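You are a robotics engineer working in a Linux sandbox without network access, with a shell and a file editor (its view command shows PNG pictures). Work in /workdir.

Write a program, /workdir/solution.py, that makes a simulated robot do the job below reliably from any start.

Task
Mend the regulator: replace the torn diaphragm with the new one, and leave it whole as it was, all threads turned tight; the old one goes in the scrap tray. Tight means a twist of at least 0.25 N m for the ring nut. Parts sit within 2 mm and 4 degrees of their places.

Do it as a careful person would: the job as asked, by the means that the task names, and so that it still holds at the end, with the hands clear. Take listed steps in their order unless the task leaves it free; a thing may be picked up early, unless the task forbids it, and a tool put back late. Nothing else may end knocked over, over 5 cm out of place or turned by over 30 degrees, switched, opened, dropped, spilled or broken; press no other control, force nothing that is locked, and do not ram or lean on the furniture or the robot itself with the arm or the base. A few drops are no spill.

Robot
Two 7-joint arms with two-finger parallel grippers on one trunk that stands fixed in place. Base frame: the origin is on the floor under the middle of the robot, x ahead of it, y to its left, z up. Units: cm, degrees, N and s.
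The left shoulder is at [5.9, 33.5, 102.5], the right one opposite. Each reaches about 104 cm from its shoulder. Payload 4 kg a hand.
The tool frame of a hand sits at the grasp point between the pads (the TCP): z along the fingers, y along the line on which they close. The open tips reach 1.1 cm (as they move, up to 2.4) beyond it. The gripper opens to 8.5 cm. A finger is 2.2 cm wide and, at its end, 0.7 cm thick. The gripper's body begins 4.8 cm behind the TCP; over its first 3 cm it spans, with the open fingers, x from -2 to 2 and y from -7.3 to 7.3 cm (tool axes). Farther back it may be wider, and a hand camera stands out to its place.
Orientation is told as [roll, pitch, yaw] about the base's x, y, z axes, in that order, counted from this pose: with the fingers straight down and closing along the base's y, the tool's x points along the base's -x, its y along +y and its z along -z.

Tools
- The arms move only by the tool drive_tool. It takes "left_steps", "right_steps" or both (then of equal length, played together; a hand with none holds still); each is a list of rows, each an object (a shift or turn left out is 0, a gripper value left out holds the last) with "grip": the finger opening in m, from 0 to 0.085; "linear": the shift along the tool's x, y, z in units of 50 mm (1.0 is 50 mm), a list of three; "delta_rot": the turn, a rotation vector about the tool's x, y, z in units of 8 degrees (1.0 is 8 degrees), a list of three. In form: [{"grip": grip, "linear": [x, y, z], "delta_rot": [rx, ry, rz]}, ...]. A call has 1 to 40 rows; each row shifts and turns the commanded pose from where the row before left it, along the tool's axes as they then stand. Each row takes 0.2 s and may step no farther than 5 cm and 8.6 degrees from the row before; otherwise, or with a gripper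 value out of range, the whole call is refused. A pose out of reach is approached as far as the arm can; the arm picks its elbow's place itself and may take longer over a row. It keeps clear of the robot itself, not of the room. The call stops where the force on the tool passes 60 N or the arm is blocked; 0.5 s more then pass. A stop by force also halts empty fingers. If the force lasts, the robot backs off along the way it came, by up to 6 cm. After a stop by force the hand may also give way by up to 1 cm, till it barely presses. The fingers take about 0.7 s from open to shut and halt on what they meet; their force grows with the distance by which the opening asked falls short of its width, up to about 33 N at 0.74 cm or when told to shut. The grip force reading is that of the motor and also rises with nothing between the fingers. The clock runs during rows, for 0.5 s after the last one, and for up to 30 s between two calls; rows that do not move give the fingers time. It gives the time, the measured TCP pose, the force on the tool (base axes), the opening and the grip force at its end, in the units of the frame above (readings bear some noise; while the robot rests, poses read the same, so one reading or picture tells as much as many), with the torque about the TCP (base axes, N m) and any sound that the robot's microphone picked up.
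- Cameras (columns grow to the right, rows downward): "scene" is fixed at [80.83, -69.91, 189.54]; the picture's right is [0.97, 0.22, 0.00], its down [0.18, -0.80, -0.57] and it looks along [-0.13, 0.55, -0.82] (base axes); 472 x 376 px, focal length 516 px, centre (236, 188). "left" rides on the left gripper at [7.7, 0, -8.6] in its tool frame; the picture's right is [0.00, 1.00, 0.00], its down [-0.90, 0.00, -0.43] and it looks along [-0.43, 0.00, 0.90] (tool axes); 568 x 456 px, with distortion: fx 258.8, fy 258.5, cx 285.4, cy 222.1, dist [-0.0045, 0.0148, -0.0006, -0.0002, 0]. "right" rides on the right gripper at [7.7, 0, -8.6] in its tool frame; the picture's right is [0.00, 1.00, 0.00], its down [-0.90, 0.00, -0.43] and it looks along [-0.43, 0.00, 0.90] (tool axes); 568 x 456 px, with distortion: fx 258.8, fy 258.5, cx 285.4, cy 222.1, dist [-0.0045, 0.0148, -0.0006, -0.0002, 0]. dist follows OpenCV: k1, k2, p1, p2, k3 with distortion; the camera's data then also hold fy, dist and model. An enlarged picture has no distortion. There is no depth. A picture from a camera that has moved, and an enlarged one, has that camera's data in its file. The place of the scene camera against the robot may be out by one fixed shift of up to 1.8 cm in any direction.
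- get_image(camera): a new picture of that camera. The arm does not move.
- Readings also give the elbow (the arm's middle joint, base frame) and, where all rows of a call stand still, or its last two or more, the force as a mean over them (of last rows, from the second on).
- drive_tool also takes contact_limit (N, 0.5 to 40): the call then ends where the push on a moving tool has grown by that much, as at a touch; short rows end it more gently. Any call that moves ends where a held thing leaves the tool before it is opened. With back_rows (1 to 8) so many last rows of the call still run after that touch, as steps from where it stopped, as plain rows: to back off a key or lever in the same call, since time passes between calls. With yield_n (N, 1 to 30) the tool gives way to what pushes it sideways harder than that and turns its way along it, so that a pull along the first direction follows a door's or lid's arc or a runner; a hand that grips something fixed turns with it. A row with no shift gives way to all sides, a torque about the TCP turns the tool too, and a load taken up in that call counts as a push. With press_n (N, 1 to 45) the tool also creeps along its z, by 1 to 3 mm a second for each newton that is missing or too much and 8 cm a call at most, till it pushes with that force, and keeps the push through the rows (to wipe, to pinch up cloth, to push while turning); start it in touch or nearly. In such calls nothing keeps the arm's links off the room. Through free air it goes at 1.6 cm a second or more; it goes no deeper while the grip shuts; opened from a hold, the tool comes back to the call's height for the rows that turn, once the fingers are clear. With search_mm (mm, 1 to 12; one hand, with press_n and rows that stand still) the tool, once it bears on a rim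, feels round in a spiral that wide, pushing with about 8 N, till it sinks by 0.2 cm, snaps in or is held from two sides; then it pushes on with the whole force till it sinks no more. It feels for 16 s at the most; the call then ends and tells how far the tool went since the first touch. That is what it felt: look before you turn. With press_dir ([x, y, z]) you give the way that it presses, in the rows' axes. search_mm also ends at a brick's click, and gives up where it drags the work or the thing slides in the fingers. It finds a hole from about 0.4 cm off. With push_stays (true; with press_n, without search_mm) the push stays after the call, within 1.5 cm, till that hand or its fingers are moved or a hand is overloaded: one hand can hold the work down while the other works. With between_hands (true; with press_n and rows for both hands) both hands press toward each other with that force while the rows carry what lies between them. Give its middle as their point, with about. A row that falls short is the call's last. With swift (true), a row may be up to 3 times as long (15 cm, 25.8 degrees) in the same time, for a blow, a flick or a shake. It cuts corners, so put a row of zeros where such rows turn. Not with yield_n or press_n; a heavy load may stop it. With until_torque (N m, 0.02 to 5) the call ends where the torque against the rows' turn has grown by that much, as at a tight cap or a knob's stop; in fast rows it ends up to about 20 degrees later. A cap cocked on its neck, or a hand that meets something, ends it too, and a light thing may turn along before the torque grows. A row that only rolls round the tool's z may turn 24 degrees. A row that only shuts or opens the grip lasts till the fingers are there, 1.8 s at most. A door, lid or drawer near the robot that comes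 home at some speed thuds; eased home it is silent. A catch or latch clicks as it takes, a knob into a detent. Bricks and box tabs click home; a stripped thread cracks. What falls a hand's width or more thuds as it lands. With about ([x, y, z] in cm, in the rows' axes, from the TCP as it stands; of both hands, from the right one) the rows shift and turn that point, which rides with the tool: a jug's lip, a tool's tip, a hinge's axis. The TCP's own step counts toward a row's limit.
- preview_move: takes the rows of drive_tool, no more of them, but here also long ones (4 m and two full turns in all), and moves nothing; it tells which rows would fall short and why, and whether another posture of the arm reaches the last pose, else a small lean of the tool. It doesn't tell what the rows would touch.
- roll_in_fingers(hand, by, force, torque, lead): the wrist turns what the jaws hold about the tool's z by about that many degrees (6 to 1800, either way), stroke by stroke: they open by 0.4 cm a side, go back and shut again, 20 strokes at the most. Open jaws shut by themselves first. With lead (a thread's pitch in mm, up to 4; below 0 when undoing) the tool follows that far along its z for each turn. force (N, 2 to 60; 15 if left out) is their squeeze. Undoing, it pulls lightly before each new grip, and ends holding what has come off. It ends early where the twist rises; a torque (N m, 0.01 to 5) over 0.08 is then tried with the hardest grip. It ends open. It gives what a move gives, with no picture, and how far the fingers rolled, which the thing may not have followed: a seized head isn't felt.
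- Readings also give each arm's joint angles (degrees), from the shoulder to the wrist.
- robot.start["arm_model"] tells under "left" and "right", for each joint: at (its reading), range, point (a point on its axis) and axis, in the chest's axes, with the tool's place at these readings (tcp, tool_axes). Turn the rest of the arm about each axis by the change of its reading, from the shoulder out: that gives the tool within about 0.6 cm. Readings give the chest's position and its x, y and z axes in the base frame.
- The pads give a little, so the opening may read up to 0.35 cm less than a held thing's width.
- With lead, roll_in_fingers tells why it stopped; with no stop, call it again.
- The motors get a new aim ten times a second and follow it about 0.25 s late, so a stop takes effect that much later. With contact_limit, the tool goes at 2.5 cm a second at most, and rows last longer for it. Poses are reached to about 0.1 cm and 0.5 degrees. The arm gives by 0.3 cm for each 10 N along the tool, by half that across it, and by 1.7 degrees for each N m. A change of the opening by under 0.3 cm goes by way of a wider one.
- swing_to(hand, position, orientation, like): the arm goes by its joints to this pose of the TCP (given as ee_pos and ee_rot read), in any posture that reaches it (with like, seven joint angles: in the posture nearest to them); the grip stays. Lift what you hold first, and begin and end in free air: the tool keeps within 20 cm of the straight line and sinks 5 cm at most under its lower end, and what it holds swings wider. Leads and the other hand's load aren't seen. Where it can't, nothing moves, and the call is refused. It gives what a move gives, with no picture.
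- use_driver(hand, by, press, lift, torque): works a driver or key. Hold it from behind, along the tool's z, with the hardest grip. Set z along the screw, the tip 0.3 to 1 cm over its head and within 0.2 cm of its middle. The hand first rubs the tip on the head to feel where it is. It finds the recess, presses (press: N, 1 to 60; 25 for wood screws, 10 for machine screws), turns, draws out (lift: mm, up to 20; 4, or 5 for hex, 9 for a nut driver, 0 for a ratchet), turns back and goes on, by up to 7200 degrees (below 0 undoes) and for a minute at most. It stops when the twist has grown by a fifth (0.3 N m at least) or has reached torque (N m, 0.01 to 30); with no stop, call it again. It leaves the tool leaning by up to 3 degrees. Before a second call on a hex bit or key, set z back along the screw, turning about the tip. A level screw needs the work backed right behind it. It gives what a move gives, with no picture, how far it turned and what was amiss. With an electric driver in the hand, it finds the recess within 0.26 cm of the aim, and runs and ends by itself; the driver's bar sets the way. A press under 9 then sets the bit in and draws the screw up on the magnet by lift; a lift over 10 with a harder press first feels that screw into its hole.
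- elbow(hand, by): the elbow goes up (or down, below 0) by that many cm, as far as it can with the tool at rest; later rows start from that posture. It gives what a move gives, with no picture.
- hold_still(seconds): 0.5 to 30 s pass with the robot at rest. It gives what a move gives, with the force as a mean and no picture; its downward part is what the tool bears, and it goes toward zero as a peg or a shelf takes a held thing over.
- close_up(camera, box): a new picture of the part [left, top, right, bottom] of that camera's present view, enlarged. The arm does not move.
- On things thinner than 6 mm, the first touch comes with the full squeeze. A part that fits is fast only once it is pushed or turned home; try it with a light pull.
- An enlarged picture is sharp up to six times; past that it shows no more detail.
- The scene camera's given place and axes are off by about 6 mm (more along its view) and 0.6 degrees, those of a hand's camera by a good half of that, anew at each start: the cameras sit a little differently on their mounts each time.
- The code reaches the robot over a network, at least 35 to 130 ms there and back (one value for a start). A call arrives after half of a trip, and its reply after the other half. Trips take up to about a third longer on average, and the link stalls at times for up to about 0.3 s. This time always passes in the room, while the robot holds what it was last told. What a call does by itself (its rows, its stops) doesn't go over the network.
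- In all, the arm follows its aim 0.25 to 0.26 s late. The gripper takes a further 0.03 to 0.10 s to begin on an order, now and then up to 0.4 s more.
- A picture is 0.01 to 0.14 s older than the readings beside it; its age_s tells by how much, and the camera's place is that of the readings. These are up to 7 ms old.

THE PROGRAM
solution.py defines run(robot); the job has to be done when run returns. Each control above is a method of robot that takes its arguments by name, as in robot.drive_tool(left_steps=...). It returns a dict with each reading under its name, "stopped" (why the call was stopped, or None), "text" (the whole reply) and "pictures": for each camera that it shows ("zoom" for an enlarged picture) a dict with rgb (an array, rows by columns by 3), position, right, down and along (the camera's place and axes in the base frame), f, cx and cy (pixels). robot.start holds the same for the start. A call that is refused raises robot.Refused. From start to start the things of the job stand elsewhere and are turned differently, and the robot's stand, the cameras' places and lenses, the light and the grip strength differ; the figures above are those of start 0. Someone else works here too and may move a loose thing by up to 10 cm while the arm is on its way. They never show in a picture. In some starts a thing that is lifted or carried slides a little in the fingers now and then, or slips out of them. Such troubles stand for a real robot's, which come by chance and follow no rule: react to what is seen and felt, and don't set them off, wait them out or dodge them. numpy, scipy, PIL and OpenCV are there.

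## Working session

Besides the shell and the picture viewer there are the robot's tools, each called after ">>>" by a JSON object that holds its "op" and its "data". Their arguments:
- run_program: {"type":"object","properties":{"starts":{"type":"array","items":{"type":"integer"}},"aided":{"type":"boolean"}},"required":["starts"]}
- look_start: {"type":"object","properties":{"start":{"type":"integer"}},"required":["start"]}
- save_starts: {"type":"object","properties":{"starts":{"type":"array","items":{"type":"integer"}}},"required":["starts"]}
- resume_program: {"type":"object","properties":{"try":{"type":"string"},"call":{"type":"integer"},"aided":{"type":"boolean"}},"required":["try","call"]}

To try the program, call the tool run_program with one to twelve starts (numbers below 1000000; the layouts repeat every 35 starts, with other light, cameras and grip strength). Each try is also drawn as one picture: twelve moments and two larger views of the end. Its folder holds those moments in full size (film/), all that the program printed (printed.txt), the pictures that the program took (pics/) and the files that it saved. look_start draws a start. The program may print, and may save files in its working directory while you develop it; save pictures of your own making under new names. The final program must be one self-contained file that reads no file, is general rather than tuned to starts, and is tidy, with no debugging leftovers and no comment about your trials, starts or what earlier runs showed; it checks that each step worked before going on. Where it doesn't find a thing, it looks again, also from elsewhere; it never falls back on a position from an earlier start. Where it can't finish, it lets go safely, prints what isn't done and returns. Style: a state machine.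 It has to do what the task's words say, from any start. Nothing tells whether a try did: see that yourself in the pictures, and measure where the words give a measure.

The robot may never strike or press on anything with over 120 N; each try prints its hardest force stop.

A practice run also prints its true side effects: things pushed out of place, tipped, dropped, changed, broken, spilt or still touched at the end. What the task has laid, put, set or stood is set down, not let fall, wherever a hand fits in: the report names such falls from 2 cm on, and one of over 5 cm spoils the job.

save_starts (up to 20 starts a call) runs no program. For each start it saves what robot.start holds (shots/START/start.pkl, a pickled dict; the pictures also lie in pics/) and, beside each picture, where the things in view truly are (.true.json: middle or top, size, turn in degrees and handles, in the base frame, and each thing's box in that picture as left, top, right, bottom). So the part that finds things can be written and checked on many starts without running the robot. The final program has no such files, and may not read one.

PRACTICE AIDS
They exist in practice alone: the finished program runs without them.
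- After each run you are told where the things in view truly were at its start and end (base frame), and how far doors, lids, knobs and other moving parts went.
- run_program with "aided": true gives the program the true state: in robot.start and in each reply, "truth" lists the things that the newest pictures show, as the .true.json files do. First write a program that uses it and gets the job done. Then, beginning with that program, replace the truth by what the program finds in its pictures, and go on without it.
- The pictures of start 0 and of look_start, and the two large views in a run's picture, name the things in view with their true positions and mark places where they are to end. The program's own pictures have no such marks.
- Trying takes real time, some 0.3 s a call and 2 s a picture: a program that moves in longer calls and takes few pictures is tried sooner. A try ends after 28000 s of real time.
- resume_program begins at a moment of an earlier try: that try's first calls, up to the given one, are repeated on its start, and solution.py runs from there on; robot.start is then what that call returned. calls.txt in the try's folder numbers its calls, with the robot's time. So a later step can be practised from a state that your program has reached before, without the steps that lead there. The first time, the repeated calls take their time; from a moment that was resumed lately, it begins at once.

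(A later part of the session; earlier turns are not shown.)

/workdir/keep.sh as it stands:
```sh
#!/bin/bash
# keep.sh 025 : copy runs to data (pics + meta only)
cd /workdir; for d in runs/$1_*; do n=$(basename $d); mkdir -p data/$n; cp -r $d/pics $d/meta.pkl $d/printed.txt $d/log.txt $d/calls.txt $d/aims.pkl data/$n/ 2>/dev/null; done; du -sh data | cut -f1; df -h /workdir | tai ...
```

>>> {"op": "run_program", "data": {"starts": [30034,30045,30067,30078,30089,30100], "aided": true}}

```text
start 30034: the program ran to its end; ended at 1370 s after 871 calls; force stops 0; side effects: reg spring on the floor; picture: runs/068_start30034/film.png
truly, at the start (base frame, cm): diaphragm middle [66.2, -6.8, 75.1], turned 107.0 degrees; bonnet middle [64.3, 5.0, 82.3], turned -45.0 degrees; ring nut middle [64.3, 5.0, 80.2], turned -45.0 degrees; scrap tray top [74.7, -15.2, 74.4], turned -42.0 degrees
truly, at the end (base frame, cm): diaphragm middle [66.2, -6.8, 75.1], turned 107.0 degrees; spring middle [30.5, -3.9, 1.0], turned -106.0 degrees; bonnet middle [60.3, -3.1, 76.4], turned -45.0 degrees; ring nut middle [66.3, 21.0, 74.8], turned -6.0 degrees; torn diaphragm middle [64.3, 5.0, 80.7], turned -45.0 degrees; scrap tray top [74.7, -15.2, 74.4], turned -42.0 degrees
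truly, parts that move: brown kit box inner wall turns from 90 (shut) to 0 (open) degrees: 0 at the start, 0 to 0 on the way, 0 at the end; brown kit box wall top turns from 90 (shut) to 0 (open) degrees: -0 at the start, -0 to -0 on the way, -0 at the end; brown kit box right front ear turns from 90 (shut) to 0 (open) degrees: -0 at the start, -0 to -0 on the way, -0 at the end; brown kit box front wall turns from 90 (shut) to 0 (open) degrees: -0 at the start, -0 to -0 on the way, -0 at the end; brown kit box left front ear turns from 90 (shut) to 0 (open) degrees: -0 at the start, -0 to -0 on the way, -0 at the end; brown kit box right side turns from 90 (shut) to 0 (open) degrees: 0 at the start, 0 to 0 on the way, 0 at the end
  (let go: LAY_ASIDE spring, 1.3 from the axis, 9.7 up)
LAY_ASIDE: the spring is not in the fingers
SEARCH: the spring is nowhere to be seen
SEARCH: the spring is nowhere to be seen
SEARCH: the spring is nowhere to be seen
SEARCH: the spring is nowhere to be seen
SEARCH: the spring is nowhere to be seen
Not done: the new diaphragm is not in its place; the spring is not in its place; the bonnet is not in its place; the ring nut is not in its place; the torn diaphragm is not in the scrap tray; the ring nut is not tightened

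start 30045: the program ran to its end; ended at 587 s after 352 calls; force stops 0; side effects: none; picture: runs/068_start30045/film.png
truly, at the start (base frame, cm): diaphragm middle [67.1, 33.1, 75.1], turned 69.0 degrees; bonnet middle [52.0, 44.0, 82.3], turned 0.0 degrees; ring nut middle [52.0, 44.0, 80.2], turned 0.0 degrees; scrap tray top [66.5, 46.6, 74.4], turned 137.0 degrees; scrap tray middle [66.5, 46.6, 75.2], turned 137.0 degrees; regulator leaflet middle [75.3, 72.4, 87.3], turned 7.0 degrees
truly, at the end (base frame, cm): bonnet middle [52.0, 44.0, 82.3], turned 0.0 degrees; ring nut middle [52.0, 44.0, 80.2], turned 168.0 degrees; torn diaphragm middle [66.5, 46.6, 75.5], turned 0.0 degrees; scrap tray top [66.5, 46.6, 74.4], turned 137.0 degrees
  (let go: SCRAP , 14.7 from the axis, 4.4 up)
SCRAP: the torn diaphragm is not in the fingers
  (let go: FIT new diaphragm, 13.2 from the axis, 3.0 up)
FIT: the new diaphragm is not in the fingers
  (let go: FIT bonnet, 5.8 from the axis, 8.4 up)
FIT: the bonnet is not in the fingers
The regulator is mended.

start 30067: the program ran to its end; ended at 1462 s after 898 calls; force stops 0; side effects: none; picture: runs/068_start30067/film.png
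truly, at the start (base frame, cm): diaphragm middle [67.4, -20.6, 75.1], turned 65.0 degrees; bonnet middle [57.3, -2.1, 82.3], turned -45.0 degrees; ring nut middle [57.3, -2.1, 80.2], turned -45.0 degrees; scrap tray top [88.1, -20.4, 74.4], turned -30.0 degrees
truly, at the end (base frame, cm): bonnet middle [57.3, -2.1, 82.3], turned 136.0 degrees; ring nut middle [57.3, -2.1, 80.2], turned -28.0 degrees; torn diaphragm middle [84.5, -18.4, 76.6], turned -48.0 degrees; scrap tray top [88.1, -20.4, 74.4], turned -30.0 degrees
truly, parts that move: brown kit box inner wall turns from 90 (shut) to 0 (open) degrees: 0 at the start, 0 to 0 on the way, 0 at the end; brown kit box wall top turns from 90 (shut) to 0 (open) degrees: -0 at the start, -0 to -0 on the way, -0 at the end; brown kit box right front ear turns from 90 (shut) to 0 (open) degrees: -0 at the start, -0 to -0 on the way, -0 at the end; brown kit box front wall turns from 90 (shut) to 0 (open) degrees: -0 at the start, -0 to -0 on the way, -0 at the end; brown kit box left front ear turns from 90 (shut) to 0 (open) degrees: -0 at the start, -0 to -0 on the way, -0 at the end
  (let go: LAY_ASIDE bonnet, 7.4 from the axis, 6.1 up)
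LAY_ASIDE: the bonnet is not in the fingers
  (let go: SCRAP , 31.9 from the axis, 7.7 up)
SCRAP: the torn diaphragm is not in the fingers
FIT: the spring is not in the fingers
  (let go: LAY_ASIDE spring, 11.4 from the axis, 3.2 up)
LAY_ASIDE: the spring is not in the fingers
LAY_ASIDE: the spring is not in the fingers
  (let go: FIT ring nut, 5.4 from the axis, 11.8 up)
FIT: the ring nut is not in the fingers
LAY_ASIDE: the ring nut is not in the fingers
The regulator is mended.

start 30078: the program ran to its end; ended at 780 s after 470 calls; force stops 0; side effects: none; picture: runs/068_start30078/film.png
truly, at the start (base frame, cm): diaphragm middle [67.9, 16.2, 75.1], turned -125.0 degrees; bonnet middle [64.3, 4.9, 82.3], turned -45.0 degrees; ring nut middle [64.3, 4.9, 80.2], turned -45.0 degrees; scrap tray top [73.4, -14.8, 74.4], turned 131.0 degrees; scrap tray middle [73.4, -14.8, 75.2], turned 131.0 degrees
truly, at the end (base frame, cm): bonnet middle [64.4, 5.0, 82.3], turned -43.0 degrees; ring nut middle [64.3, 4.9, 80.2], turned -39.0 degrees; torn diaphragm middle [73.3, -14.9, 75.5], turned -45.0 degrees; scrap tray top [73.5, -14.8, 74.4], turned 131.0 degrees
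truly, parts that move: brown kit box inner wall turns from 90 (shut) to 0 (open) degrees: 0 at the start, 0 to 0 on the way, 0 at the end; brown kit box wall top turns from 90 (shut) to 0 (open) degrees: -0 at the start, -0 to -0 on the way, -0 at the end
  (let go: LAY_ASIDE bonnet, 0.1 from the axis, 9.5 up)
LAY_ASIDE: the bonnet is not in the fingers
  (let go: LAY_ASIDE spring, 13.4 from the axis, 2.7 up)
LAY_ASIDE: the spring is not in the fingers
  (let go: FIT new diaphragm, 7.8 from the axis, 5.2 up)
FIT: the new diaphragm is not in the fingers
  (let go: FIT spring, 9.2 from the axis, 7.3 up)
FIT: the spring is not in the fingers
The regulator is mended.

start 30089: the program ran to its end; ended at 699 s after 417 calls; force stops 0; side effects: none; picture: runs/068_start30089/film.png
truly, at the start (base frame, cm): diaphragm middle [65.3, -10.6, 75.1], turned -57.0 degrees; bonnet middle [64.3, 5.0, 82.3], turned -45.0 degrees; ring nut middle [64.3, 5.0, 80.2], turned -45.0 degrees; scrap tray top [77.7, -23.4, 74.4], turned 131.0 degrees
truly, at the end (base frame, cm): bonnet middle [64.3, 5.0, 82.3], turned 136.0 degrees; ring nut middle [64.3, 5.0, 80.2], turned -10.0 degrees; torn diaphragm middle [77.5, -23.9, 75.5], turned -151.0 degrees; scrap tray top [77.7, -23.4, 74.4], turned 131.0 degrees
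  (let go: LAY_ASIDE ring nut, 0.1 from the axis, 9.8 up)
LAY_ASIDE: the ring nut is not in the fingers
  (let go: LAY_ASIDE spring, 0.1 from the axis, 7.0 up)
  (let go: SCRAP , 2.9 from the axis, 8.7 up)
SCRAP: the torn diaphragm is not in the fingers
  (let go: LAY_ASIDE new diaphragm, 15.5 from the axis, 2.1 up)
LAY_ASIDE: the new diaphragm is not in the fingers
The regulator is mended.

start 30100: the program ran to its end; ended at 1347 s after 858 calls; force stops 0; side effects: reg spring on the floor; picture: runs/068_start30100/film.png
truly, at the start (base frame, cm): diaphragm middle [64.0, 6.0, 75.1], turned -63.0 degrees; bonnet middle [57.3, -2.1, 82.3], turned -45.0 degrees; ring nut middle [57.3, -2.1, 80.2], turned -45.0 degrees; scrap tray top [74.4, -18.2, 74.4], turned -59.0 degrees
truly, at the end (base frame, cm): diaphragm middle [64.0, 6.0, 75.1], turned -63.0 degrees; bonnet middle [69.3, -4.2, 76.4], turned -116.0 degrees; ring nut middle [69.4, 3.4, 74.8], turned -155.0 degrees; torn diaphragm middle [57.3, -2.1, 80.7], turned -45.0 degrees; scrap tray top [75.4, -19.5, 74.4], turned -56.0 degrees
truly, parts that move: brown kit box inner wall turns from 90 (shut) to 0 (open) degrees: 0 at the start, 0 to 0 on the way, 0 at the end; brown kit box wall top turns from 90 (shut) to 0 (open) degrees: -0 at the start, -0 to -0 on the way, -0 at the end; brown kit box right front ear turns from 90 (shut) to 0 (open) degrees: -0 at the start, -0 to -0 on the way, -0 at the end; brown kit box front wall turns from 90 (shut) to 0 (open) degrees: -0 at the start, -0 to -0 on the way, -0 at the end; brown kit box right side turns from 90 (shut) to 0 (open) degrees: 0 at the start, 0 to 0 on the way, 0 at the end
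  (let go: LAY_ASIDE bonnet, 4.8 from the axis, 10.0 up)
LAY_ASIDE: the bonnet is not in the fingers
LAY_ASIDE: the ring nut is not in the fingers
  (let go: LAY_ASIDE spring, 2.9 from the axis, 9.2 up)
LAY_ASIDE: the spring is not in the fingers
SEARCH: the spring is nowhere to be seen
  (let go: UNCOVER , 14.6 from the axis, 2.2 up)
UNCOVER: the bonnet is not in the fingers
SEARCH: the spring is nowhere to be seen
SEARCH: the spring is nowhere to be seen
SEARCH: the spring is nowhere to be seen
SEARCH: the spring is nowhere to be seen
Not done: the new diaphragm is not in its place; the spring is not in its place; the bonnet is not in its place; the ring nut is not in its place; the torn diaphragm is not in the scrap tray; the ring nut is not tightened
```

```bash
cd /workdir && cp tmp/final_c.py solution.py; ./keep.sh 068
```

```text
4.0G
/dev/vda        252G   11G   71G  13% /
```

>>> {"op": "run_program", "data": {"starts": [53157,54170]}}

```text
start 53157: the program ran to its end; ended at 492 s after 289 calls; force stops 0; side effects: none; picture: runs/069_start53157/film.png
truly, at the start (base frame, cm): diaphragm middle [72.1, -6.1, 75.1], turned 165.0 degrees; bonnet middle [64.3, 5.0, 82.3], turned -45.0 degrees; ring nut middle [64.3, 5.0, 80.2], turned -45.0 degrees; scrap tray top [76.6, -21.9, 74.4], turned -64.0 degrees; scrap tray middle [76.6, -21.9, 75.2], turned -64.0 degrees
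truly, at the end (base frame, cm): bonnet middle [64.3, 5.0, 82.3], turned -45.0 degrees; ring nut middle [64.3, 5.0, 80.2], turned -23.0 degrees; torn diaphragm middle [76.7, -22.1, 75.5], turned -45.0 degrees; scrap tray top [76.7, -21.9, 74.4], turned -64.0 degrees
truly, parts that move: brown kit box inner wall turns from 90 (shut) to 0 (open) degrees: 0 at the start, 0 to 0 on the way, 0 at the end; brown kit box right front ear turns from 90 (shut) to 0 (open) degrees: -0 at the start, -0 to -0 on the way, -0 at the end; brown kit box front wall turns from 90 (shut) to 0 (open) degrees: -0 at the start, -0 to -0 on the way, -0 at the end; brown kit box left front ear turns from 90 (shut) to 0 (open) degrees: -0 at the start, -0 to -0 on the way, -0 at the end
The regulator is mended.

start 54170: the program ran to its end; ended at 439 s after 274 calls; force stops 0; side effects: none; picture: runs/069_start54170/film.png
truly, at the start (base frame, cm): diaphragm middle [43.9, 28.2, 75.1], turned -1.0 degrees; bonnet middle [52.0, 44.0, 82.3], turned 0.0 degrees; ring nut middle [52.0, 44.0, 80.2], turned 0.0 degrees; scrap tray top [78.5, 45.1, 74.4], turned -109.0 degrees; regulator leaflet middle [71.0, 69.9, 87.3], turned -2.0 degrees; scrap tray middle [78.5, 45.1, 75.2], turned -109.0 degrees
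truly, at the end (base frame, cm): bonnet middle [52.0, 44.0, 82.3], turned 1.0 degrees; ring nut middle [52.0, 44.0, 80.2], turned 157.0 degrees; torn diaphragm middle [78.4, 45.0, 75.5], turned 0.0 degrees; scrap tray top [78.5, 45.1, 74.4], turned -109.0 degrees
The regulator is mended.
```

```bash
cd /workdir && ./keep.sh 069; ls data/068_start30034; for r in 30034 30100; do echo == $r; grep -n -i -E "SABOTAGE|thud|true|spring" data/068_start$r/log.txt | head -40 | cut -c1-240; done
```

```text
4.0G
/dev/vda        252G   11G   71G  14% /
aims.pkl
calls.txt
log.txt
meta.pkl
pics
printed.txt
== 30034
16:  LOCATE#28 new diaphragm at [66.64 -6.63 74.51] -> (array([66.18, -6.78, 75.17]), 'tilt 1') true ([66.2, -6.8, 75.1], 0) 1.8s
18:    slot 135.0 true -45.0
27:234 LAY_ASIDE spring
29:  SABOTAGE LAY_ASIDE spring
30:   ! 244.6 ['heard: thud']
31:LAY_ASIDE: the spring is not in the fingers
32:250 SEARCH spring
33:    fit#34 spring 3 q 0.26 d [-0.11 -0.05 -0.28] tilt 1.6  
34:    fit#34 spring 3 q 0.24 d [0.22 0.02 0.26] tilt 29.3  
35:    fit#34 spring 3 q 0.27 d [-0.1   0.07 -0.14] tilt 26.8  
36:    fit#34 spring 3 q 0.30 d [ 0.27  0.02 -0.2 ] tilt 14.3  
37:    fit#34 spring 3 q 0.26 d [-0.25 -0.16 -0.01] tilt 15.2  
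38:  LOCATE#34 spring at [64.35  4.97 81.71] -> None true None 3.1s
39:  LOCATE#41 spring at [41.59  0.8  74.51] -> None true ([30.5, -3.9, 1.0], 90) 0.7s
40:  LOCATE#46 spring at [38.9   5.77 74.51] -> None true ([30.5, -3.9, 1.0], 90) 0.7s
41:  LOCATE#53 spring at [ 98.71 -30.65  74.51] -> None true ([30.5, -3.9, 1.0], 90) 0.6s
42:  LOCATE#56 spring at [ 91.08 -37.55  74.51] -> None true ([30.5, -3.9, 1.0], 90) 0.7s
43:  LOCATE#63 spring at [69.09  8.02 74.51] -> None true ([30.5, -3.9, 1.0], 90) 0.4s
44:  LOCATE#66 spring at [68.31 -2.85 74.51] -> None true ([30.5, -3.9, 1.0], 90) 0.4s
45:  LOCATE#69 spring at [66.46 18.05 74.51] -> None true ([30.5, -3.9, 1.0], 90) 0.4s
46:  LOCATE#74 spring at [59.16 19.64 74.51] -> None true ([30.5, -3.9, 1.0], 90) 0.7s
47:SEARCH: the spring is nowhere to be seen
60:  LOCATE#80 bonnet at [54.47  1.37 74.51] -> (array([54.4 ,  1.05, 76.21]), 'tilt 0') true ([54.4, 1.1, 76.4], 0) 2.4s
61:488 SEARCH spring
62:  LOCATE#85 spring at [39.63  3.87 74.51] -> None true ([30.5, -3.9, 1.0], 90) 0.8s
63:  LOCATE#90 spring at [48.7  16.7  74.51] -> None true ([30.5, -3.9, 1.0], 90) 0.8s
64:  LOCATE#93 spring at [41.74  0.83 74.51] -> None true ([30.5, -3.9, 1.0], 90) 0.9s
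65:  LOCATE#102 spring at [ 91.29 -37.73  74.51] -> None true ([30.5, -3.9, 1.0], 90) 0.7s
66:  LOCATE#105 spring at [ 98.67 -30.7   74.51] -> None true ([30.5, -3.9, 1.0], 90) 0.8s
67:  LOCATE#112 spring at [68.39 -2.83 74.51] -> None true ([30.5, -3.9, 1.0], 90) 0.5s
68:  LOCATE#115 spring at [69.19  7.98 74.51] -> None true ([30.5, -3.9, 1.0], 90) 0.5s
69:  LOCATE#118 spring at [66.48 18.04 74.51] -> None true ([30.5, -3.9, 1.0], 90) 0.5s
70:  LOCATE#123 spring at [78.73 46.57 74.51] -> None true ([30.5, -3.9, 1.0], 90) 0.9s
71:  LOCATE#126 spring at [59.1  19.47 74.51] -> None true ([30.5, -3.9, 1.0], 90) 0.8s
72:SEARCH: the spring is nowhere to be seen
85:  LOCATE#132 bonnet at [60.35 -3.44 74.51] -> (array([60.27, -3.13, 76.32]), 'tilt 0') true ([60.3, -3.1, 76.4], 0) 2.1s
86:772 SEARCH spring
87:  LOCATE#137 spring at [60.75  7.19 74.51] -> None true ([30.5, -3.9, 1.0], 90) 0.5s
88:  LOCATE#142 spring at [41.59  0.92 74.51] -> None true ([30.5, -3.9, 1.0], 90) 0.8s
89:  LOCATE#151 spring at [ 91.09 -37.52  74.51] -> None true ([30.5, -3.9, 1.0], 90) 0.7s
== 30100
16:  LOCATE#28 new diaphragm at [63.94  5.84 74.52] -> (array([64.04,  6.04, 75.05]), 'tilt 0') true ([64.0, 6.0, 75.1], 0) 1.8s
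18:    slot 135.0 true -45.0
25:  SABOTAGE LAY_ASIDE bonnet
46:  LOCATE#33 bonnet at [57.28 -2.12 83.52] -> (array([ 69.44, -10.07,  76.01]), 'tilt 0') true ([69.5, -10.0, 76.4], 0) 4.1s
56:  LOCATE#36 bonnet at [ 69.44 -10.07  76.01] -> (array([ 69.49, -10.04,  76.27]), 'tilt 0') true ([69.5, -10.0, 76.4], 0) 2.7s
88:  LOCATE#42 ring nut at [69.37 -3.02 74.52] -> (array([69.52, -3.17, 74.9 ]), 'tilt 6') true ([69.4, -3.2, 74.8], 0) 3.4s
115:  LOCATE#47 ring nut at [69.38  3.31 74.52] -> (array([69.35,  3.33, 74.98]), 'tilt 1') true ([69.4, 3.4, 74.8], 0) 3.1s
116:332 RECHECK spring
117:    fit#50 spring 3 q 0.73 d [-0.06  0.04  0.08] tilt 0.6 err [0.03 0.02 0.1 ] 
118:    fit#50 spring 1 q 0.78 d [ 0.   -0.02 -0.  ] tilt 0.6 err [0.03 0.   0.1 ] 
119:    fit#50 spring 1 q 0.71 d [-0.01  0.01  0.  ] tilt 0.6 err [0.02 0.03 0.11] 
120:    fit#50 spring 1 q 0.91 d [ 0.01 -0.01  0.  ] tilt 0.6 err [0.04 0.01 0.11] 
121:  LOCATE#50 spring at [57.28 -2.12 81.72] -> (array([57.24, -2.07, 81.9 ]), 'tilt 1') true ([57.2, -2.1, 81.8], 0) 0.6s
122:350 LAY_ASIDE spring
124:  SABOTAGE LAY_ASIDE spring
125:   ! 366.5 ['heard: thud, thud, thud']
126:LAY_ASIDE: the spring is not in the fingers
127:369 SEARCH spring
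128:    fit#53 spring 3 q 0.19 d [ 0.15 -0.37 -0.08] tilt 6.0  
129:    fit#53 spring 3 q 0.29 d [ 0.13 -0.02  0.16] tilt 51.5  
130:    fit#53 spring 3 q 0.21 d [ 0.14  0.01 -0.14] tilt 26.3  
131:    fit#53 spring 3 q 0.22 d [0.03 0.07 0.2 ] tilt 33.0  
132:    fit#53 spring 3 q 0.30 d [ 0.26  0.06 -0.06] tilt 15.5  
133:  LOCATE#53 spring at [57.28 -2.12 81.72] -> None true ([101.4, -200.1, 1.0], 90) 2.4s
134:  LOCATE#66 spring at [ 92.4  -38.56  74.52] -> None true ([101.4, -200.1, 1.0], 90) 0.7s
135:  LOCATE#69 spring at [ 84.63 -45.73  74.52] -> None true ([101.4, -200.1, 1.0], 90) 0.7s
136:  LOCATE#72 spring at [45.78 -7.44 74.52] -> None true ([101.4, -200.1, 1.0], 90) 0.5s
137:  LOCATE#77 spring at [ 60.49 -15.25  74.52] -> None true ([101.4, -200.1, 1.0], 90) 0.4s
138:  LOCATE#82 spring at [89.14 29.4  74.52] -> None true ([101.4, -200.1, 1.0], 90) 0.9s
139:  LOCATE#85 spring at [47.89  5.4  74.52] -> None true ([101.4, -200.1, 1.0], 90) 0.5s
140:SEARCH: the spring is nowhere to be seen
144:  SABOTAGE UNCOVER 
158:  LOCATE#91 bonnet at [69.32 -9.99 74.52] -> (array([69.32, -9.66, 76.27]), 'tilt 0') true ([69.3, -9.7, 76.4], 0) 3.2s
159:589 SEARCH spring
160:  LOCATE#96 spring at [ 90.93 -36.96  74.52] -> None true ([101.4, -200.1, 1.0], 90) 0.7s
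161:  LOCATE#99 spring at [45.06 -4.57 74.52] -> None true ([101.4, -200.1, 1.0], 90) 0.4s
162:  LOCATE#104 spring at [35.24  1.9  74.52] -> None true ([101.4, -200.1, 1.0], 90) 0.9s
163:  LOCATE#113 spring at [ 84.71 -45.75  74.52] -> None true ([101.4, -200.1, 1.0], 90) 0.9s
164:  LOCATE#116 spring at [45.86 -7.66 74.52] -> None true ([101.4, -200.1, 1.0], 90) 0.5s
165:  LOCATE#121 spring at [ 60.63 -15.37  74.52] -> None true ([101.4, -200.1, 1.0], 90) 0.4s
```

```bash
cd /workdir && sed -n 22,131p data/068_start30100/log.txt | grep -v "fit#" | cut -c1-240; echo; echo == 30067; grep -v "fit#" data/068_start30067/log.txt | cut -c1-220 | sed -n 5,140p
```

```text
210 LAY_ASIDE bonnet
    drop right [ 65.28 -10.12  74.02] slant 0 lean 0 twist 9
  SABOTAGE LAY_ASIDE bonnet
LAY_ASIDE: the bonnet is not in the fingers
226 SEARCH bonnet
  LOCATE#33 bonnet at [57.28 -2.12 83.52] -> (array([ 69.44, -10.07,  76.01]), 'tilt 0') true ([69.5, -10.0, 76.4], 0) 4.1s
  LOCATE#36 bonnet at [ 69.44 -10.07  76.01] -> (array([ 69.49, -10.04,  76.27]), 'tilt 0') true ([69.5, -10.0, 76.4], 0) 2.7s
260 LAY_ASIDE ring nut
    drop right [69.28 -3.12 74.02] slant 5 lean 5 twist 35
    lower 0.01
281 SEARCH ring nut
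  LOCATE#42 ring nut at [69.37 -3.02 74.52] -> (array([69.52, -3.17, 74.9 ]), 'tilt 6') true ([69.4, -3.2, 74.8], 0) 3.4s
293 LAY_ASIDE ring nut
LAY_ASIDE: the ring nut is not in the fingers
308 SEARCH ring nut
  LOCATE#47 ring nut at [69.38  3.31 74.52] -> (array([69.35,  3.33, 74.98]), 'tilt 1') true ([69.4, 3.4, 74.8], 0) 3.1s
332 RECHECK spring
  LOCATE#50 spring at [57.28 -2.12 81.72] -> (array([57.24, -2.07, 81.9 ]), 'tilt 1') true ([57.2, -2.1, 81.8], 0) 0.6s
350 LAY_ASIDE spring
    drop left [58.28  7.88 74.02] slant 0 lean 0 twist -4
  SABOTAGE LAY_ASIDE spring
   ! 366.5 ['heard: thud, thud, thud']
LAY_ASIDE: the spring is not in the fingers
369 SEARCH spring

== 30067
    slot 135.0 true -45.0
148 LAY_ASIDE ring nut
    drop right [66.27  1.89 74.  ] slant 0 lean 0 twist 126
    lower 0.01
160 LAY_ASIDE bonnet
    drop right [70.27 -6.11 74.  ] slant -0 lean 0 twist 82
  SABOTAGE LAY_ASIDE bonnet
LAY_ASIDE: the bonnet is not in the fingers
180 SEARCH bonnet
  LOCATE#25 bonnet at [74.23 -7.28 74.5 ] -> (array([73.82, -7.51, 75.85]), 'tilt 180') true ([73.2, -7.3, 76.4], 154) 3.9s
193 LAY_ASIDE bonnet
    drop right [68.27 -9.11 74.  ] slant 130 lean 30 twist 84
    lower 0.47
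220 SEARCH bonnet
  LOCATE#30 bonnet at [ 68.87 -10.3   74.5 ] -> (array([68.74, -9.69, 75.67]), 'tilt 99') true ([68.7, -9.6, 75.8], 100) 3.0s
240 LAY_ASIDE bonnet
    drop left [70.27 -6.11 74.  ] slant 60 lean 60 twist -33
    lower -0.02
298 SEARCH bonnet
  LOCATE#45 bonnet at [70.35 -6.56 74.5 ] -> (array([70.28, -6.13, 76.26]), 'tilt 0') true ([70.3, -6.1, 76.4], 0) 2.6s
323 RECHECK spring
  LOCATE#48 spring at [57.27 -2.11 81.7 ] -> (array([57.28, -2.09, 81.86]), 'tilt 0') true ([57.3, -2.1, 81.8], 0) 0.6s
340 LAY_ASIDE spring
    drop right [65.27 -8.11 74.  ] slant 0 lean 0 twist -8
    lower 0.04
362 SCRAP 
    drop right [ 88.05 -20.38  74.4 ] slant 25 lean 25 twist 21
  SABOTAGE SCRAP 
SCRAP: the torn diaphragm is not in the fingers
383 SEARCH torn diaphragm
  LOCATE#54 torn diaphragm at [ 92.16 -37.73  74.5 ] -> None true ([84.5, -18.4, 76.6], 45) 1.9s
  LOCATE#57 torn diaphragm at [ 84.64 -17.87  74.5 ] -> (array([ 84.43, -18.31,  76.61]), 'tilt 44') true ([84.5, -18.4, 76.6], 45) 2.1s
409 FIT new diaphragm
    drop right [57.27 -2.11 79.5 ] slant -0 lean 0 twist -16
    lower 0.65
437 FIT spring
    drop right [57.27 -2.11 80.1 ] slant 0 lean 0 twist -31
   ! 449.8 ['stopped in row 3 (right hand): the held thing left the tool; the commanded pose is now the measured one']
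FIT: the spring is not in the fingers
452 SEARCH spring
  LOCATE#68 spring at [ 66.32 -24.44  74.5 ] -> (array([ 66.07, -24.4 ,  74.89]), 'tilt 90') true ([66.3, -24.4, 75.0], 90) 0.7s
471 LAY_ASIDE spring
    drop right [ 65.27 -11.11  74.  ] slant 70 lean 20 twist -95
  SABOTAGE LAY_ASIDE spring
LAY_ASIDE: the spring is not in the fingers
493 SEARCH spring
  LOCATE#73 spring at [ 64.98 -12.35  74.5 ] -> (array([ 64.88, -12.29,  74.89]), 'tilt 90') true ([65.0, -12.4, 75.0], 90) 0.7s
513 LAY_ASIDE spring
    drop right [ 65.27 -11.11  74.  ] slant 80 lean 10 twist -94
    lower 0.00
533 SEARCH spring
  LOCATE#78 spring at [ 65.34 -10.92  74.5 ] -> (array([ 65.21, -10.92,  74.89]), 'tilt 90') true ([65.3, -10.9, 75.0], 90) 0.7s
554 LAY_ASIDE spring
    drop right [ 65.27 -11.11  74.  ] slant 80 lean 10 twist -94
    lower -0.01
575 SEARCH spring
  LOCATE#83 spring at [ 65.17 -11.15  74.5 ] -> (array([ 65.07, -11.08,  74.89]), 'tilt 90') true ([65.2, -11.2, 75.0], 90) 0.6s
597 LAY_ASIDE spring
    drop right [ 65.27 -11.11  74.  ] slant 80 lean 10 twist -94
    lower -0.03
617 SEARCH spring
  LOCATE#88 spring at [ 65.2  -10.94  74.5 ] -> (array([ 65.1 , -10.91,  74.89]), 'tilt 90') true ([65.2, -10.9, 75.0], 90) 0.8s
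638 LAY_ASIDE spring
    drop right [ 65.27 -11.11  74.  ] slant 80 lean 10 twist -93
    lower -0.02
660 SEARCH spring
  LOCATE#93 spring at [ 65.36 -10.95  74.5 ] -> (array([ 65.2 , -10.95,  74.89]), 'tilt 90') true ([65.3, -11.0, 75.0], 90) 0.7s
681 LAY_ASIDE spring
    drop right [ 65.27 -11.11  74.  ] slant 80 lean 10 twist -95
    lower -0.03
701 SEARCH spring
  LOCATE#98 spring at [ 65.5  -10.98  74.5 ] -> (array([ 65.42, -10.99,  74.89]), 'tilt 90') true ([65.5, -11.0, 75.0], 90) 0.6s
722 LAY_ASIDE spring
    drop right [ 65.27 -11.11  74.  ] slant 80 lean 10 twist -95
    lower -0.01
742 SEARCH spring
  LOCATE#103 spring at [ 65.7  -10.82  74.5 ] -> (array([ 65.6 , -10.82,  74.89]), 'tilt 90') true ([65.7, -10.9, 75.0], 90) 0.7s
762 LAY_ASIDE spring
    drop right [ 65.27 -11.11  74.  ] slant 70 lean 20 twist -95
    lower -0.03
783 SEARCH spring
  LOCATE#108 spring at [ 65.18 -11.08  74.5 ] -> (array([ 65.1 , -10.99,  74.89]), 'tilt 90') true ([65.2, -11.1, 75.0], 90) 0.7s
806 LAY_ASIDE spring
    drop right [ 65.27 -11.11  74.  ] slant 80 lean 10 twist -95
    lower 0.13
827 SEARCH spring
  LOCATE#113 spring at [ 65.36 -11.06  74.5 ] -> (array([ 65.27, -11.  ,  74.88]), 'tilt 90') true ([65.4, -11.0, 75.0], 90) 0.7s
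850 LAY_ASIDE spring
    drop right [ 65.27 -11.11  74.  ] slant 70 lean 20 twist -97
    lower -0.02
872 SEARCH spring
  LOCATE#118 spring at [ 65.33 -11.07  74.5 ] -> (array([ 65.21, -11.06,  74.88]), 'tilt 90') true ([65.3, -11.1, 75.0], 90) 0.8s
894 LAY_ASIDE spring
    drop right [ 65.27 -11.11  74.  ] slant 70 lean 20 twist -97
    lower -0.05
916 SEARCH spring
  LOCATE#123 spring at [ 65.25 -11.07  74.5 ] -> (array([ 65.16, -11.01,  74.88]), 'tilt 90') true ([65.3, -11.1, 75.0], 90) 0.8s
938 LAY_ASIDE spring
    drop right [ 65.27 -11.11  74.  ] slant 70 lean 20 twist -97
   ! 951.8 ['stopped in row 16 (right hand): the held thing left the tool; the commanded pose is now the measured one']
LAY_ASIDE: the spring is not in the fingers
956 SEARCH spring
  LOCATE#128 spring at [62.71 -9.75 74.5 ] -> (array([62.67, -9.58, 74.9 ]), 'tilt 90') true ([62.8, -9.6, 75.0], 90) 0.7s
977 LAY_ASIDE spring
    drop right [ 65.27 -11.11  74.  ] slant 80 lean 10 twist -94
    lower -0.10
996 SEARCH spring
  LOCATE#133 spring at [ 65.1  -11.21  74.5 ] -> (array([ 65.01, -11.21,  74.88]), 'tilt 90') true ([65.1, -11.2, 75.0], 90) 0.6s
1017 LAY_ASIDE spring
    drop right [65.27 -8.11 74.  ] slant 70 lean 70 twist 81
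    lower -0.00
1039 FIT spring
    drop right [57.27 -2.11 80.1 ] slant -0 lean 0 twist -31
    lower -0.05
1065 FIT bonnet
    drop right [57.27 -2.11 79.9 ] slant -0 lean 0 twist -1
    lower 0.05
1088 ALIGN 
    slot 34.0 true -146.0
    roll -79 -> -79 [ 0.01 -0.05  0.01] 43.2
    slot 136.0 true 137.0
1106 FIT ring nut
    drop right [57.27 -2.11 80.  ] slant 0 lean 0 twist -1
  SABOTAGE FIT ring nut
FIT: the ring nut is not in the fingers
1125 SEARCH ring nut
  LOCATE#150 ring nut at [62.23  2.41 74.5 ] -> (array([62.44,  2.57, 74.86]), 'tilt 178') true ([62.4, 2.6, 74.8], 180) 4.2s
1152 LAY_ASIDE ring nut
    drop left [57.27 13.89 74.  ] slant 150 lean 60 twist 77
   ! 1170.5 ['stopped in row 12 (left hand): the held thing left the tool; the commanded pose is now the measured one']
LAY_ASIDE: the ring nut is not in the fingers
1175 SEARCH ring nut
  LOCATE#155 ring nut at [58.92 15.92 74.5 ] -> (array([59.12, 15.99, 74.87]), 'tilt 179') true ([59.1, 16.0, 74.8], 180) 2.5s
1197 LAY_ASIDE ring nut
    drop left [57.27 13.89 74.  ] slant 150 lean 60 twist -30
    lower 0.11
```

```bash
cd /workdir && cat dev/probe.py dev/trace.py
```

```text
# ---- development probe (not part of the final program)
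import pickle, time, traceback, re
np.set_printoptions(precision=2, suppress=True, linewidth=200)
import builtins
def print(*a,**k):
    with open('log.txt','a') as f: builtins.print(*a,**k,file=f)
    if len(a)==1 and str(a[0]).startswith(('Not done','The regulator is','Traceback')) or (len(a)==1 and re.match('[A-Z_]+: ',str(a[0]))): builtins.print(str(a[0])[-400:])
META=[]; TRUTH={}; JOB=[None]; TAG=['']
NAMES={'new diaphragm':'diaphragm'}
def _true(part):
    t=TRUTH.get(NAMES.get(part.name,part.name)); return t
_call=Link.call
def call(self,control,**k):
    r=_call(self,control,**k)
    for t in r.get('truth') or []:
        if 'centre' in t: TRUTH[t['name']]=t
    if control in('get_image','close_up'):
        pic=list(r['pictures'].values())[0]; J=JOB[0]; b=J.bench
        META.append(dict(tag=TAG[0],cam=k['camera'],pic={a:v for a,v in pic.items() if a!='rgb'},truth=r.get('truth'),
            mount=J.hand.camera.mount.copy() if J.hand else None,
            bench=dict(foot=b.foot,yaw=b.yaw,tray=b.tray and tuple(b.tray),board=b.board and tuple(b.board),poses={p.name:p.pose and (p.pose.base,p.pose.axis) for p in b.parts},stack=[p.name for p in b.stack]),
            now={a:v for a,v in self.now.items() if a not in('pictures','truth','text','arm_model')}))
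        pickle.dump(META,open('meta.pkl','wb'))
    elif control=='drive_tool':
        x=[l for l in r['text'].split('\n') if not l.startswith(('left_','right_','t:','chest','left joints','right joints')) and 'times; it has' not in l and 'as much as was asked' not in l and 'torque grew' not in l]
        if x: print('   !',r.get('t'),[l[:110] for l in x])
    return r
Link.call=call
_fit=fit_shape
def fit_shape(views,shape,guess,shifts,turns=(),others=(),mount=None):
    p,q=_fit(views,shape,guess,shifts,turns,others,mount)
    n={NUT:'ring nut',BONNET:'bonnet',SPRING:'spring',DISC:'diaphragm',TORN:'torn diaphragm',WHOLE_TOP:'ring nut'}.get(shape); t=TRUTH.get(n)
    e='' if not t or t['tilt']>3 else 'err %s'%(p.base-[*t['centre'][:2],t['foot_top_z'][0]])
    if VERBOSE or q<.6: print('    fit#%d'%len(META),n,len(views),'q %.2f'%q,'d',p.base-guess.base,'tilt %.1f'%p.tilt,e,'' if mount is None else mount)
    return p,q
_lower=Hand.lower
def lower(self,h,*a):
    _lower(self,h,*a); print('    lower %.2f'%self.height_over(h))
_roll=Hand.roll
def roll(self,d,*a,**k):
    t=self.present_twist(); r=_roll(self,d,*a,**k)
    if d<0 and self.gap<6: print('    roll %.0f -> %.0f'%(d,self.present_twist()-t),self.reading('wrist_torque'),self.reading('gripper_force'))
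    return r
Hand.roll=roll
Hand.lower=lower
_next=Job.next_step
def next_step(self):
    s=_next(self); TAG[0]=s[0].name+' '+(s[1].name if s[1] else '')
    print('%.0f'%self.link.now['t'],TAG[0],end='\n' if VERBOSE else '; '); return s
Job.next_step=next_step
_drop=Job.placing
def drop(self,g,t):
    r=_drop(self,g,t)
    if VERBOSE: print('    drop',self.hand.side,r[0],'slant %.0f lean %.0f twist %.0f'%(self.hand.hold.lean_for(0),angle(r[1][:,2],-UP),self.hand.twist(*r)))
    return r
Job.placing=drop
VERBOSE=True
def run(robot):
    JOB[0]=Job(robot); t=time.process_time()
    try: JOB[0].run()
    except Exception: print(traceback.format_exc()[-1500:])
    print('cpu %.0f'%(time.process_time()-t))
_locate=locate
def locate(bench,part,views,point):
    t0=time.process_time(); p=_locate(bench,part,views,point); t=_true(part)
    META[-1]['locate']=(part.name,point); pickle.dump(META,open('meta.pkl','wb'))
    print('  LOCATE#%d'%len(META),part.name,'at',point,'->',None if p is None else (p.at(part.shape.height/2),'tilt %.0f'%p.tilt),'true',t and (t['centre'],t['tilt']),'%.1fs'%(time.process_time()-t0))
    return p
AIMS=[]
_trim=Arm.trim_aim
def trim_aim(self):
    a0,x0=self.aim.copy(),self.aim_axes.copy(); _trim(self)
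    AIMS.append((self.link.now['t'],self.side,TAG[0],a0,self.position,self.aim.copy(),rotvec(self.axes@x0.T),rotvec(self.aim_axes@x0.T),NCALL[0],NSYNC[0],self.reading('joint angles')))
    pickle.dump(AIMS,open('aims.pkl','wb'))
Arm.trim_aim=trim_aim
NCALL=[0]; NSYNC=[0]; _drive=Arm.drive
def drive(self,st,*a,**k):
    NCALL[0]+=1
    if not np.allclose(self.aim,getattr(self,'_last',0)): NSYNC[0]+=1
    r=_drive(self,st,*a,**k); self._last=self.aim.copy()
    if not r: NSYNC[0]+=1
    return r
Arm.drive=drive
_slot=Job.read_slot
def read_slot(self):
    a=_slot(self); print('    slot',a,'true',TRUTH.get('bonnet',{}).get('yaw')); return a
Job.read_slot=read_slot


# ---- development trace (not part of the final program)
_call2=Link.call
NC=[0]
def call2(self,control,**k):
    r=_call2(self,control,**k); NC[0]+=1
    J=JOB[0]
    if J and J.hand and control=='drive_tool':
        now={t['name']:t for t in r.get('truth') or [] if 'centre' in t}
        h=J.hand
        with open('trace.txt','a') as f:
            builtins.print(NC[0],r['t'],TAG[0],'| tcp',h.position,'gap',h.gap,'F',h.reading('ft_force'),'hold',h.hold and h.hold.part.name,'stop' if r['stopped'] else '',
              '|',' '.join('%s %s t%s'%(n[:4],now[n]['centre'],now[n]['tilt']) for n in('spring','bonnet','ring nut','diaphragm','torn diaphragm') if n in now),file=f)
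    return r
Link.call=call2
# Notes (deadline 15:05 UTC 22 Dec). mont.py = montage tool
Geometry (table z=74): seat floor 79.5, neck rim top 80.4, nut tight 79.4-81.0 (dia 5.7), nut at thread start 80.0-81.6; pitch 2mm, 3 turns + ~13 deg
bonnet 79.9-84.6 (body dia 2.97, flange 4.2), black screw on top; spring dia 2.0 x 3.4 (80.1-83.5), diaphragm dia 4.2 x 2.3, stem dia 1.19
Order: body, diaphragm(stem up), spring, bonnet, nut. Bonnet lifts together with loose nut (nut hangs .5 lower). Spring stands on table fine.
Tips beyond TCP: 2.4 shut, 1.1 open. Commanded pose persists between calls; aim noise sd .04cm/.15deg per move. 3N per mm along z
Nut comes free only when pulled lightly while turning; roll_in_fingers undo kept turning & jammed (0.84Nm) -> use own strokes.
j7 limit: camera pointing at own shoulder (yaw==azimuth) is forbidden. wrist 30.95 behind TCP, shoulder-wrist max 73.5
A row that falls short ends the call. Start 0 has a slip event (grip force drops to 0 for a moment) after lifting ~3cm.
Torque readings chatter +-0.4 when a tight nut is gripped. Layouts 20-34 kept unseen for final tests.
```

```bash
cd /workdir; cat tmp/t28.py; cat dev/off.py; grep -n "def upended" -A6 dev/*.py | head -20; grep -n "upended" dev/{stray,job,edges,bench,hand}.py; grep -n "class Pose" -A40 dev/edges.py dev/shapes.py | head -60
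```

```text
# Monte Carlo: parts lying against things
exec(open('/workdir/dev/off.py').read())
def setup(run):
    M=load(run); V,b0=survey_views(M); m=[m for m in M if m['tag'].startswith('FIT bonnet')][0]; b=bench_of(m); b.map=TableMap(V,b.foot)
    J=Job(Fake(int(run.split('start')[1])%35)); J.bench=b
    for h in J.hands: h.bench=b
    J.hand=J.nearest_hand(b.foot); return J
def against(J,part,tilt,kind,rng):
    b=J.bench; part.pose=None
    if part in b.stack: b.stack.remove(part)
    for _ in range(500):
        axis=turned(tilt*towards(rng.uniform(0,360)))@UP
        p=b.foot+rng.uniform(7,18)*towards(rng.uniform(0,360)); pose=centred(part.shape,p,axis); pose.base[2]+=b.table-Body(part.shape,pose).lowest
        if not b.map.holds(p) or b.over_tray(p) or not b.keeps_off(part,Body(part.shape,pose),0.1): continue
        way=towards(rng.uniform(0,360))
        for k in range(60):
            pose=Pose(pose.base+.15*way,axis)
            if not b.keeps_off(part,Body(part.shape,pose),0.05):
                skin=np.vstack(Body(part.shape,pose).hulls())
                k='board' if b.board.distance(skin).min()<.06 else 'tray' if b.tray.distance(skin).min()<.06 else 'part' if any(o.pose and o not in b.stack and o.body.distance(skin).min()<.06 for o in b.parts) else 'reg'
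                if k==kind: return Pose(pose.base-.1*way,axis)
                break
if __name__=='__main__':
  rng=np.random.default_rng(1); N=int(os.environ.get('N',4)) if (os:=__import__('os')) else 0
  Js=[setup(r) for r in ['036_start51','036_start49','036_start47']]
  for name,tilt in eval(sys.argv[1]):
    for kind in ('board','reg','tray','part'):
        res=[]; t0=time.time()
        for J in Js:
            part=getattr(J.bench,name); keep=part.pose; st=list(J.bench.stack)
            for k in range(N):
                part.pose=against(J,part,tilt,kind,rng)
                if not part.pose: continue
                try: h,g=J.plan(part,J.spots(part),part.release_tilts); res.append('%.1f/%.0f'%(g.width,g.hold.lean_for(0)))
                except Trouble: res.append('X')
            part.pose=keep; J.bench.stack[:]=st; J.bench.in_doubt=False
        print(name,tilt,kind,'fail %d/%d'%(res.count('X'),len(res)),' '.join(res),'%.0fs'%(time.time()-t0),flush=True)
# offline planner harness
MORE=['find','bench','stray','hand','job']; exec(open('/workdir/dev/tv.py').read())
import time
class Fake:
    Refused=RuntimeError
    def __init__(s,n): s.start=pickle.load(open(f'/workdir/shots/{n}/start.pkl','rb'))
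def job_of(run):
    M=load(run); V,b=survey_views(M); b.map=TableMap(V,b.foot)
    J=Job(Fake(int(run.split('start')[1]))); J.bench=b
    for h in J.hands: h.bench=b
    J.hand=J.nearest_hand(b.foot); return J
def spots_for(J,part):
    main=J.nearest_hand(J.bench.foot)
    return J.bench.free_spots(part, lambda points: main.spare_reach(points + UP * 14.0, tool_axes(0.0)) > 0)
def vjob(J,part):
    "plan + virtual execution"
    spots=spots_for(J,part); hand,g=J.plan(part,spots,part.release_tilts); hold=g.hold
    J.hand=hand; hand.hold=hold; hand.aim,hand.aim_axes=g.point,g.axes; J.bench.lift_out(part)
    goal,axes=J.drop(spots,part.release_tilts); hand.hold=None
    p=hold.pose.carried_to(hold.tool_point(goal,axes),axes)
    return hand,g,goal,axes,p
def plot(J,extra=()):
    b=J.bench; tm=b.map; im=np.dstack([(tm.to_edge>0)*120,np.clip(tm.bare_radius*15,0,140),(tm.bare_radius>0)*90]).astype(np.uint8)
    im[b.board.distance(tm.points)<0]//=2; im=cv2.resize(im[::-1,::-1],None,fx=3,fy=3,interpolation=0)
    px=lambda p:tuple(np.rint((271-(p-b.foot)[:2]*6)[::-1]).astype(int))
    for p,c in zip(b.parts,[(0,100,255),(255,255,255),(255,255,0),(0,255,255),(0,0,0)]):
        if p.pose: cv2.circle(im,px(p.pose.base),int(6*p.shape.radius),c,2)
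    e=b.exposure()
    for t in range(0,360,5): cv2.circle(im,px(b.foot+towards(t)*40*e[t]),1,(0,0,255),-1)
    return im
dev/stray.py:113:def upended(pose, height):
dev/stray.py-114-    return Pose(pose.at(height), -pose.axis)
dev/stray.py-115-
dev/stray.py-116-
dev/stray.py-117-def plainness(views, pose):
dev/stray.py-118-    """How much the nut's top looks like a plain face (over 0) or like its hollow underside."""
dev/stray.py-119-    top = pose.at(NUT.height)
dev/stray.py:113:def upended(pose, height):
dev/stray.py:160:            for pose in (found, upended(found, thickness)):
dev/stray.py:172:            other = upended(pose, shape.height)
dev/job.py:344:            part.pose = upended(part.pose, part.shape.height)  # either end may be its top
dev/edges.py:10:class Pose:
dev/edges.py-11-    """Where a round part is: the middle of its underside and the way its axis points."""
dev/edges.py-12-    base: np.ndarray
dev/edges.py-13-    axis: np.ndarray = field(default_factory=UP.copy)
dev/edges.py-14-
dev/edges.py-15-    @property
dev/edges.py-16-    def tilt(self):
dev/edges.py-17-        return angle(self.axis, UP)
dev/edges.py-18-
dev/edges.py-19-    @property
dev/edges.py-20-    def frame(self):
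dev/edges.py-21-        return turned(swing(UP, self.axis + [1e-9, 0.0, 0.0]))
dev/edges.py-22-
dev/edges.py-23-    def at(self, height):
dev/edges.py-24-        return self.base + height * self.axis
dev/edges.py-25-
dev/edges.py-26-    def seen_from(self, point, axes):
dev/edges.py-27-        """This pose in the frame of a tool."""
dev/edges.py-28-        return Pose((self.base - point) @ axes, self.axis @ axes)
dev/edges.py-29-
dev/edges.py-30-    def carried_to(self, point, axes):
dev/edges.py-31-        """This pose, given in the frame of a tool, in the base frame."""
dev/edges.py-32-        return Pose(point + axes @ self.base, axes @ self.axis)
dev/edges.py-33-
dev/edges.py-34-
dev/edges.py-35-@dataclass(frozen=True)
dev/edges.py-36-class Shape:
dev/edges.py-37-    """A body of revolution.
dev/edges.py-38-
dev/edges.py-39-    tiers: (bottom, top, inner radius, outer radius) of the solid that hides edges.
dev/edges.py-40-    rings: (radius, height, rounding, cue) of the circles that show as edges. The cue tells how
dev/edges.py-41-    the inner side differs from the outer one.
dev/edges.py-42-    walls: (radius, bottom, top, cue) of the cylinders whose flanks show.
dev/edges.py-43-    """
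dev/edges.py-44-    tiers: tuple
dev/edges.py-45-    rings: tuple
dev/edges.py-46-    walls: tuple = ()
dev/edges.py-47-
dev/edges.py-48-    @property
dev/edges.py-49-    def height(self):
dev/edges.py-50-        return max(tier[1] for tier in self.tiers)
```

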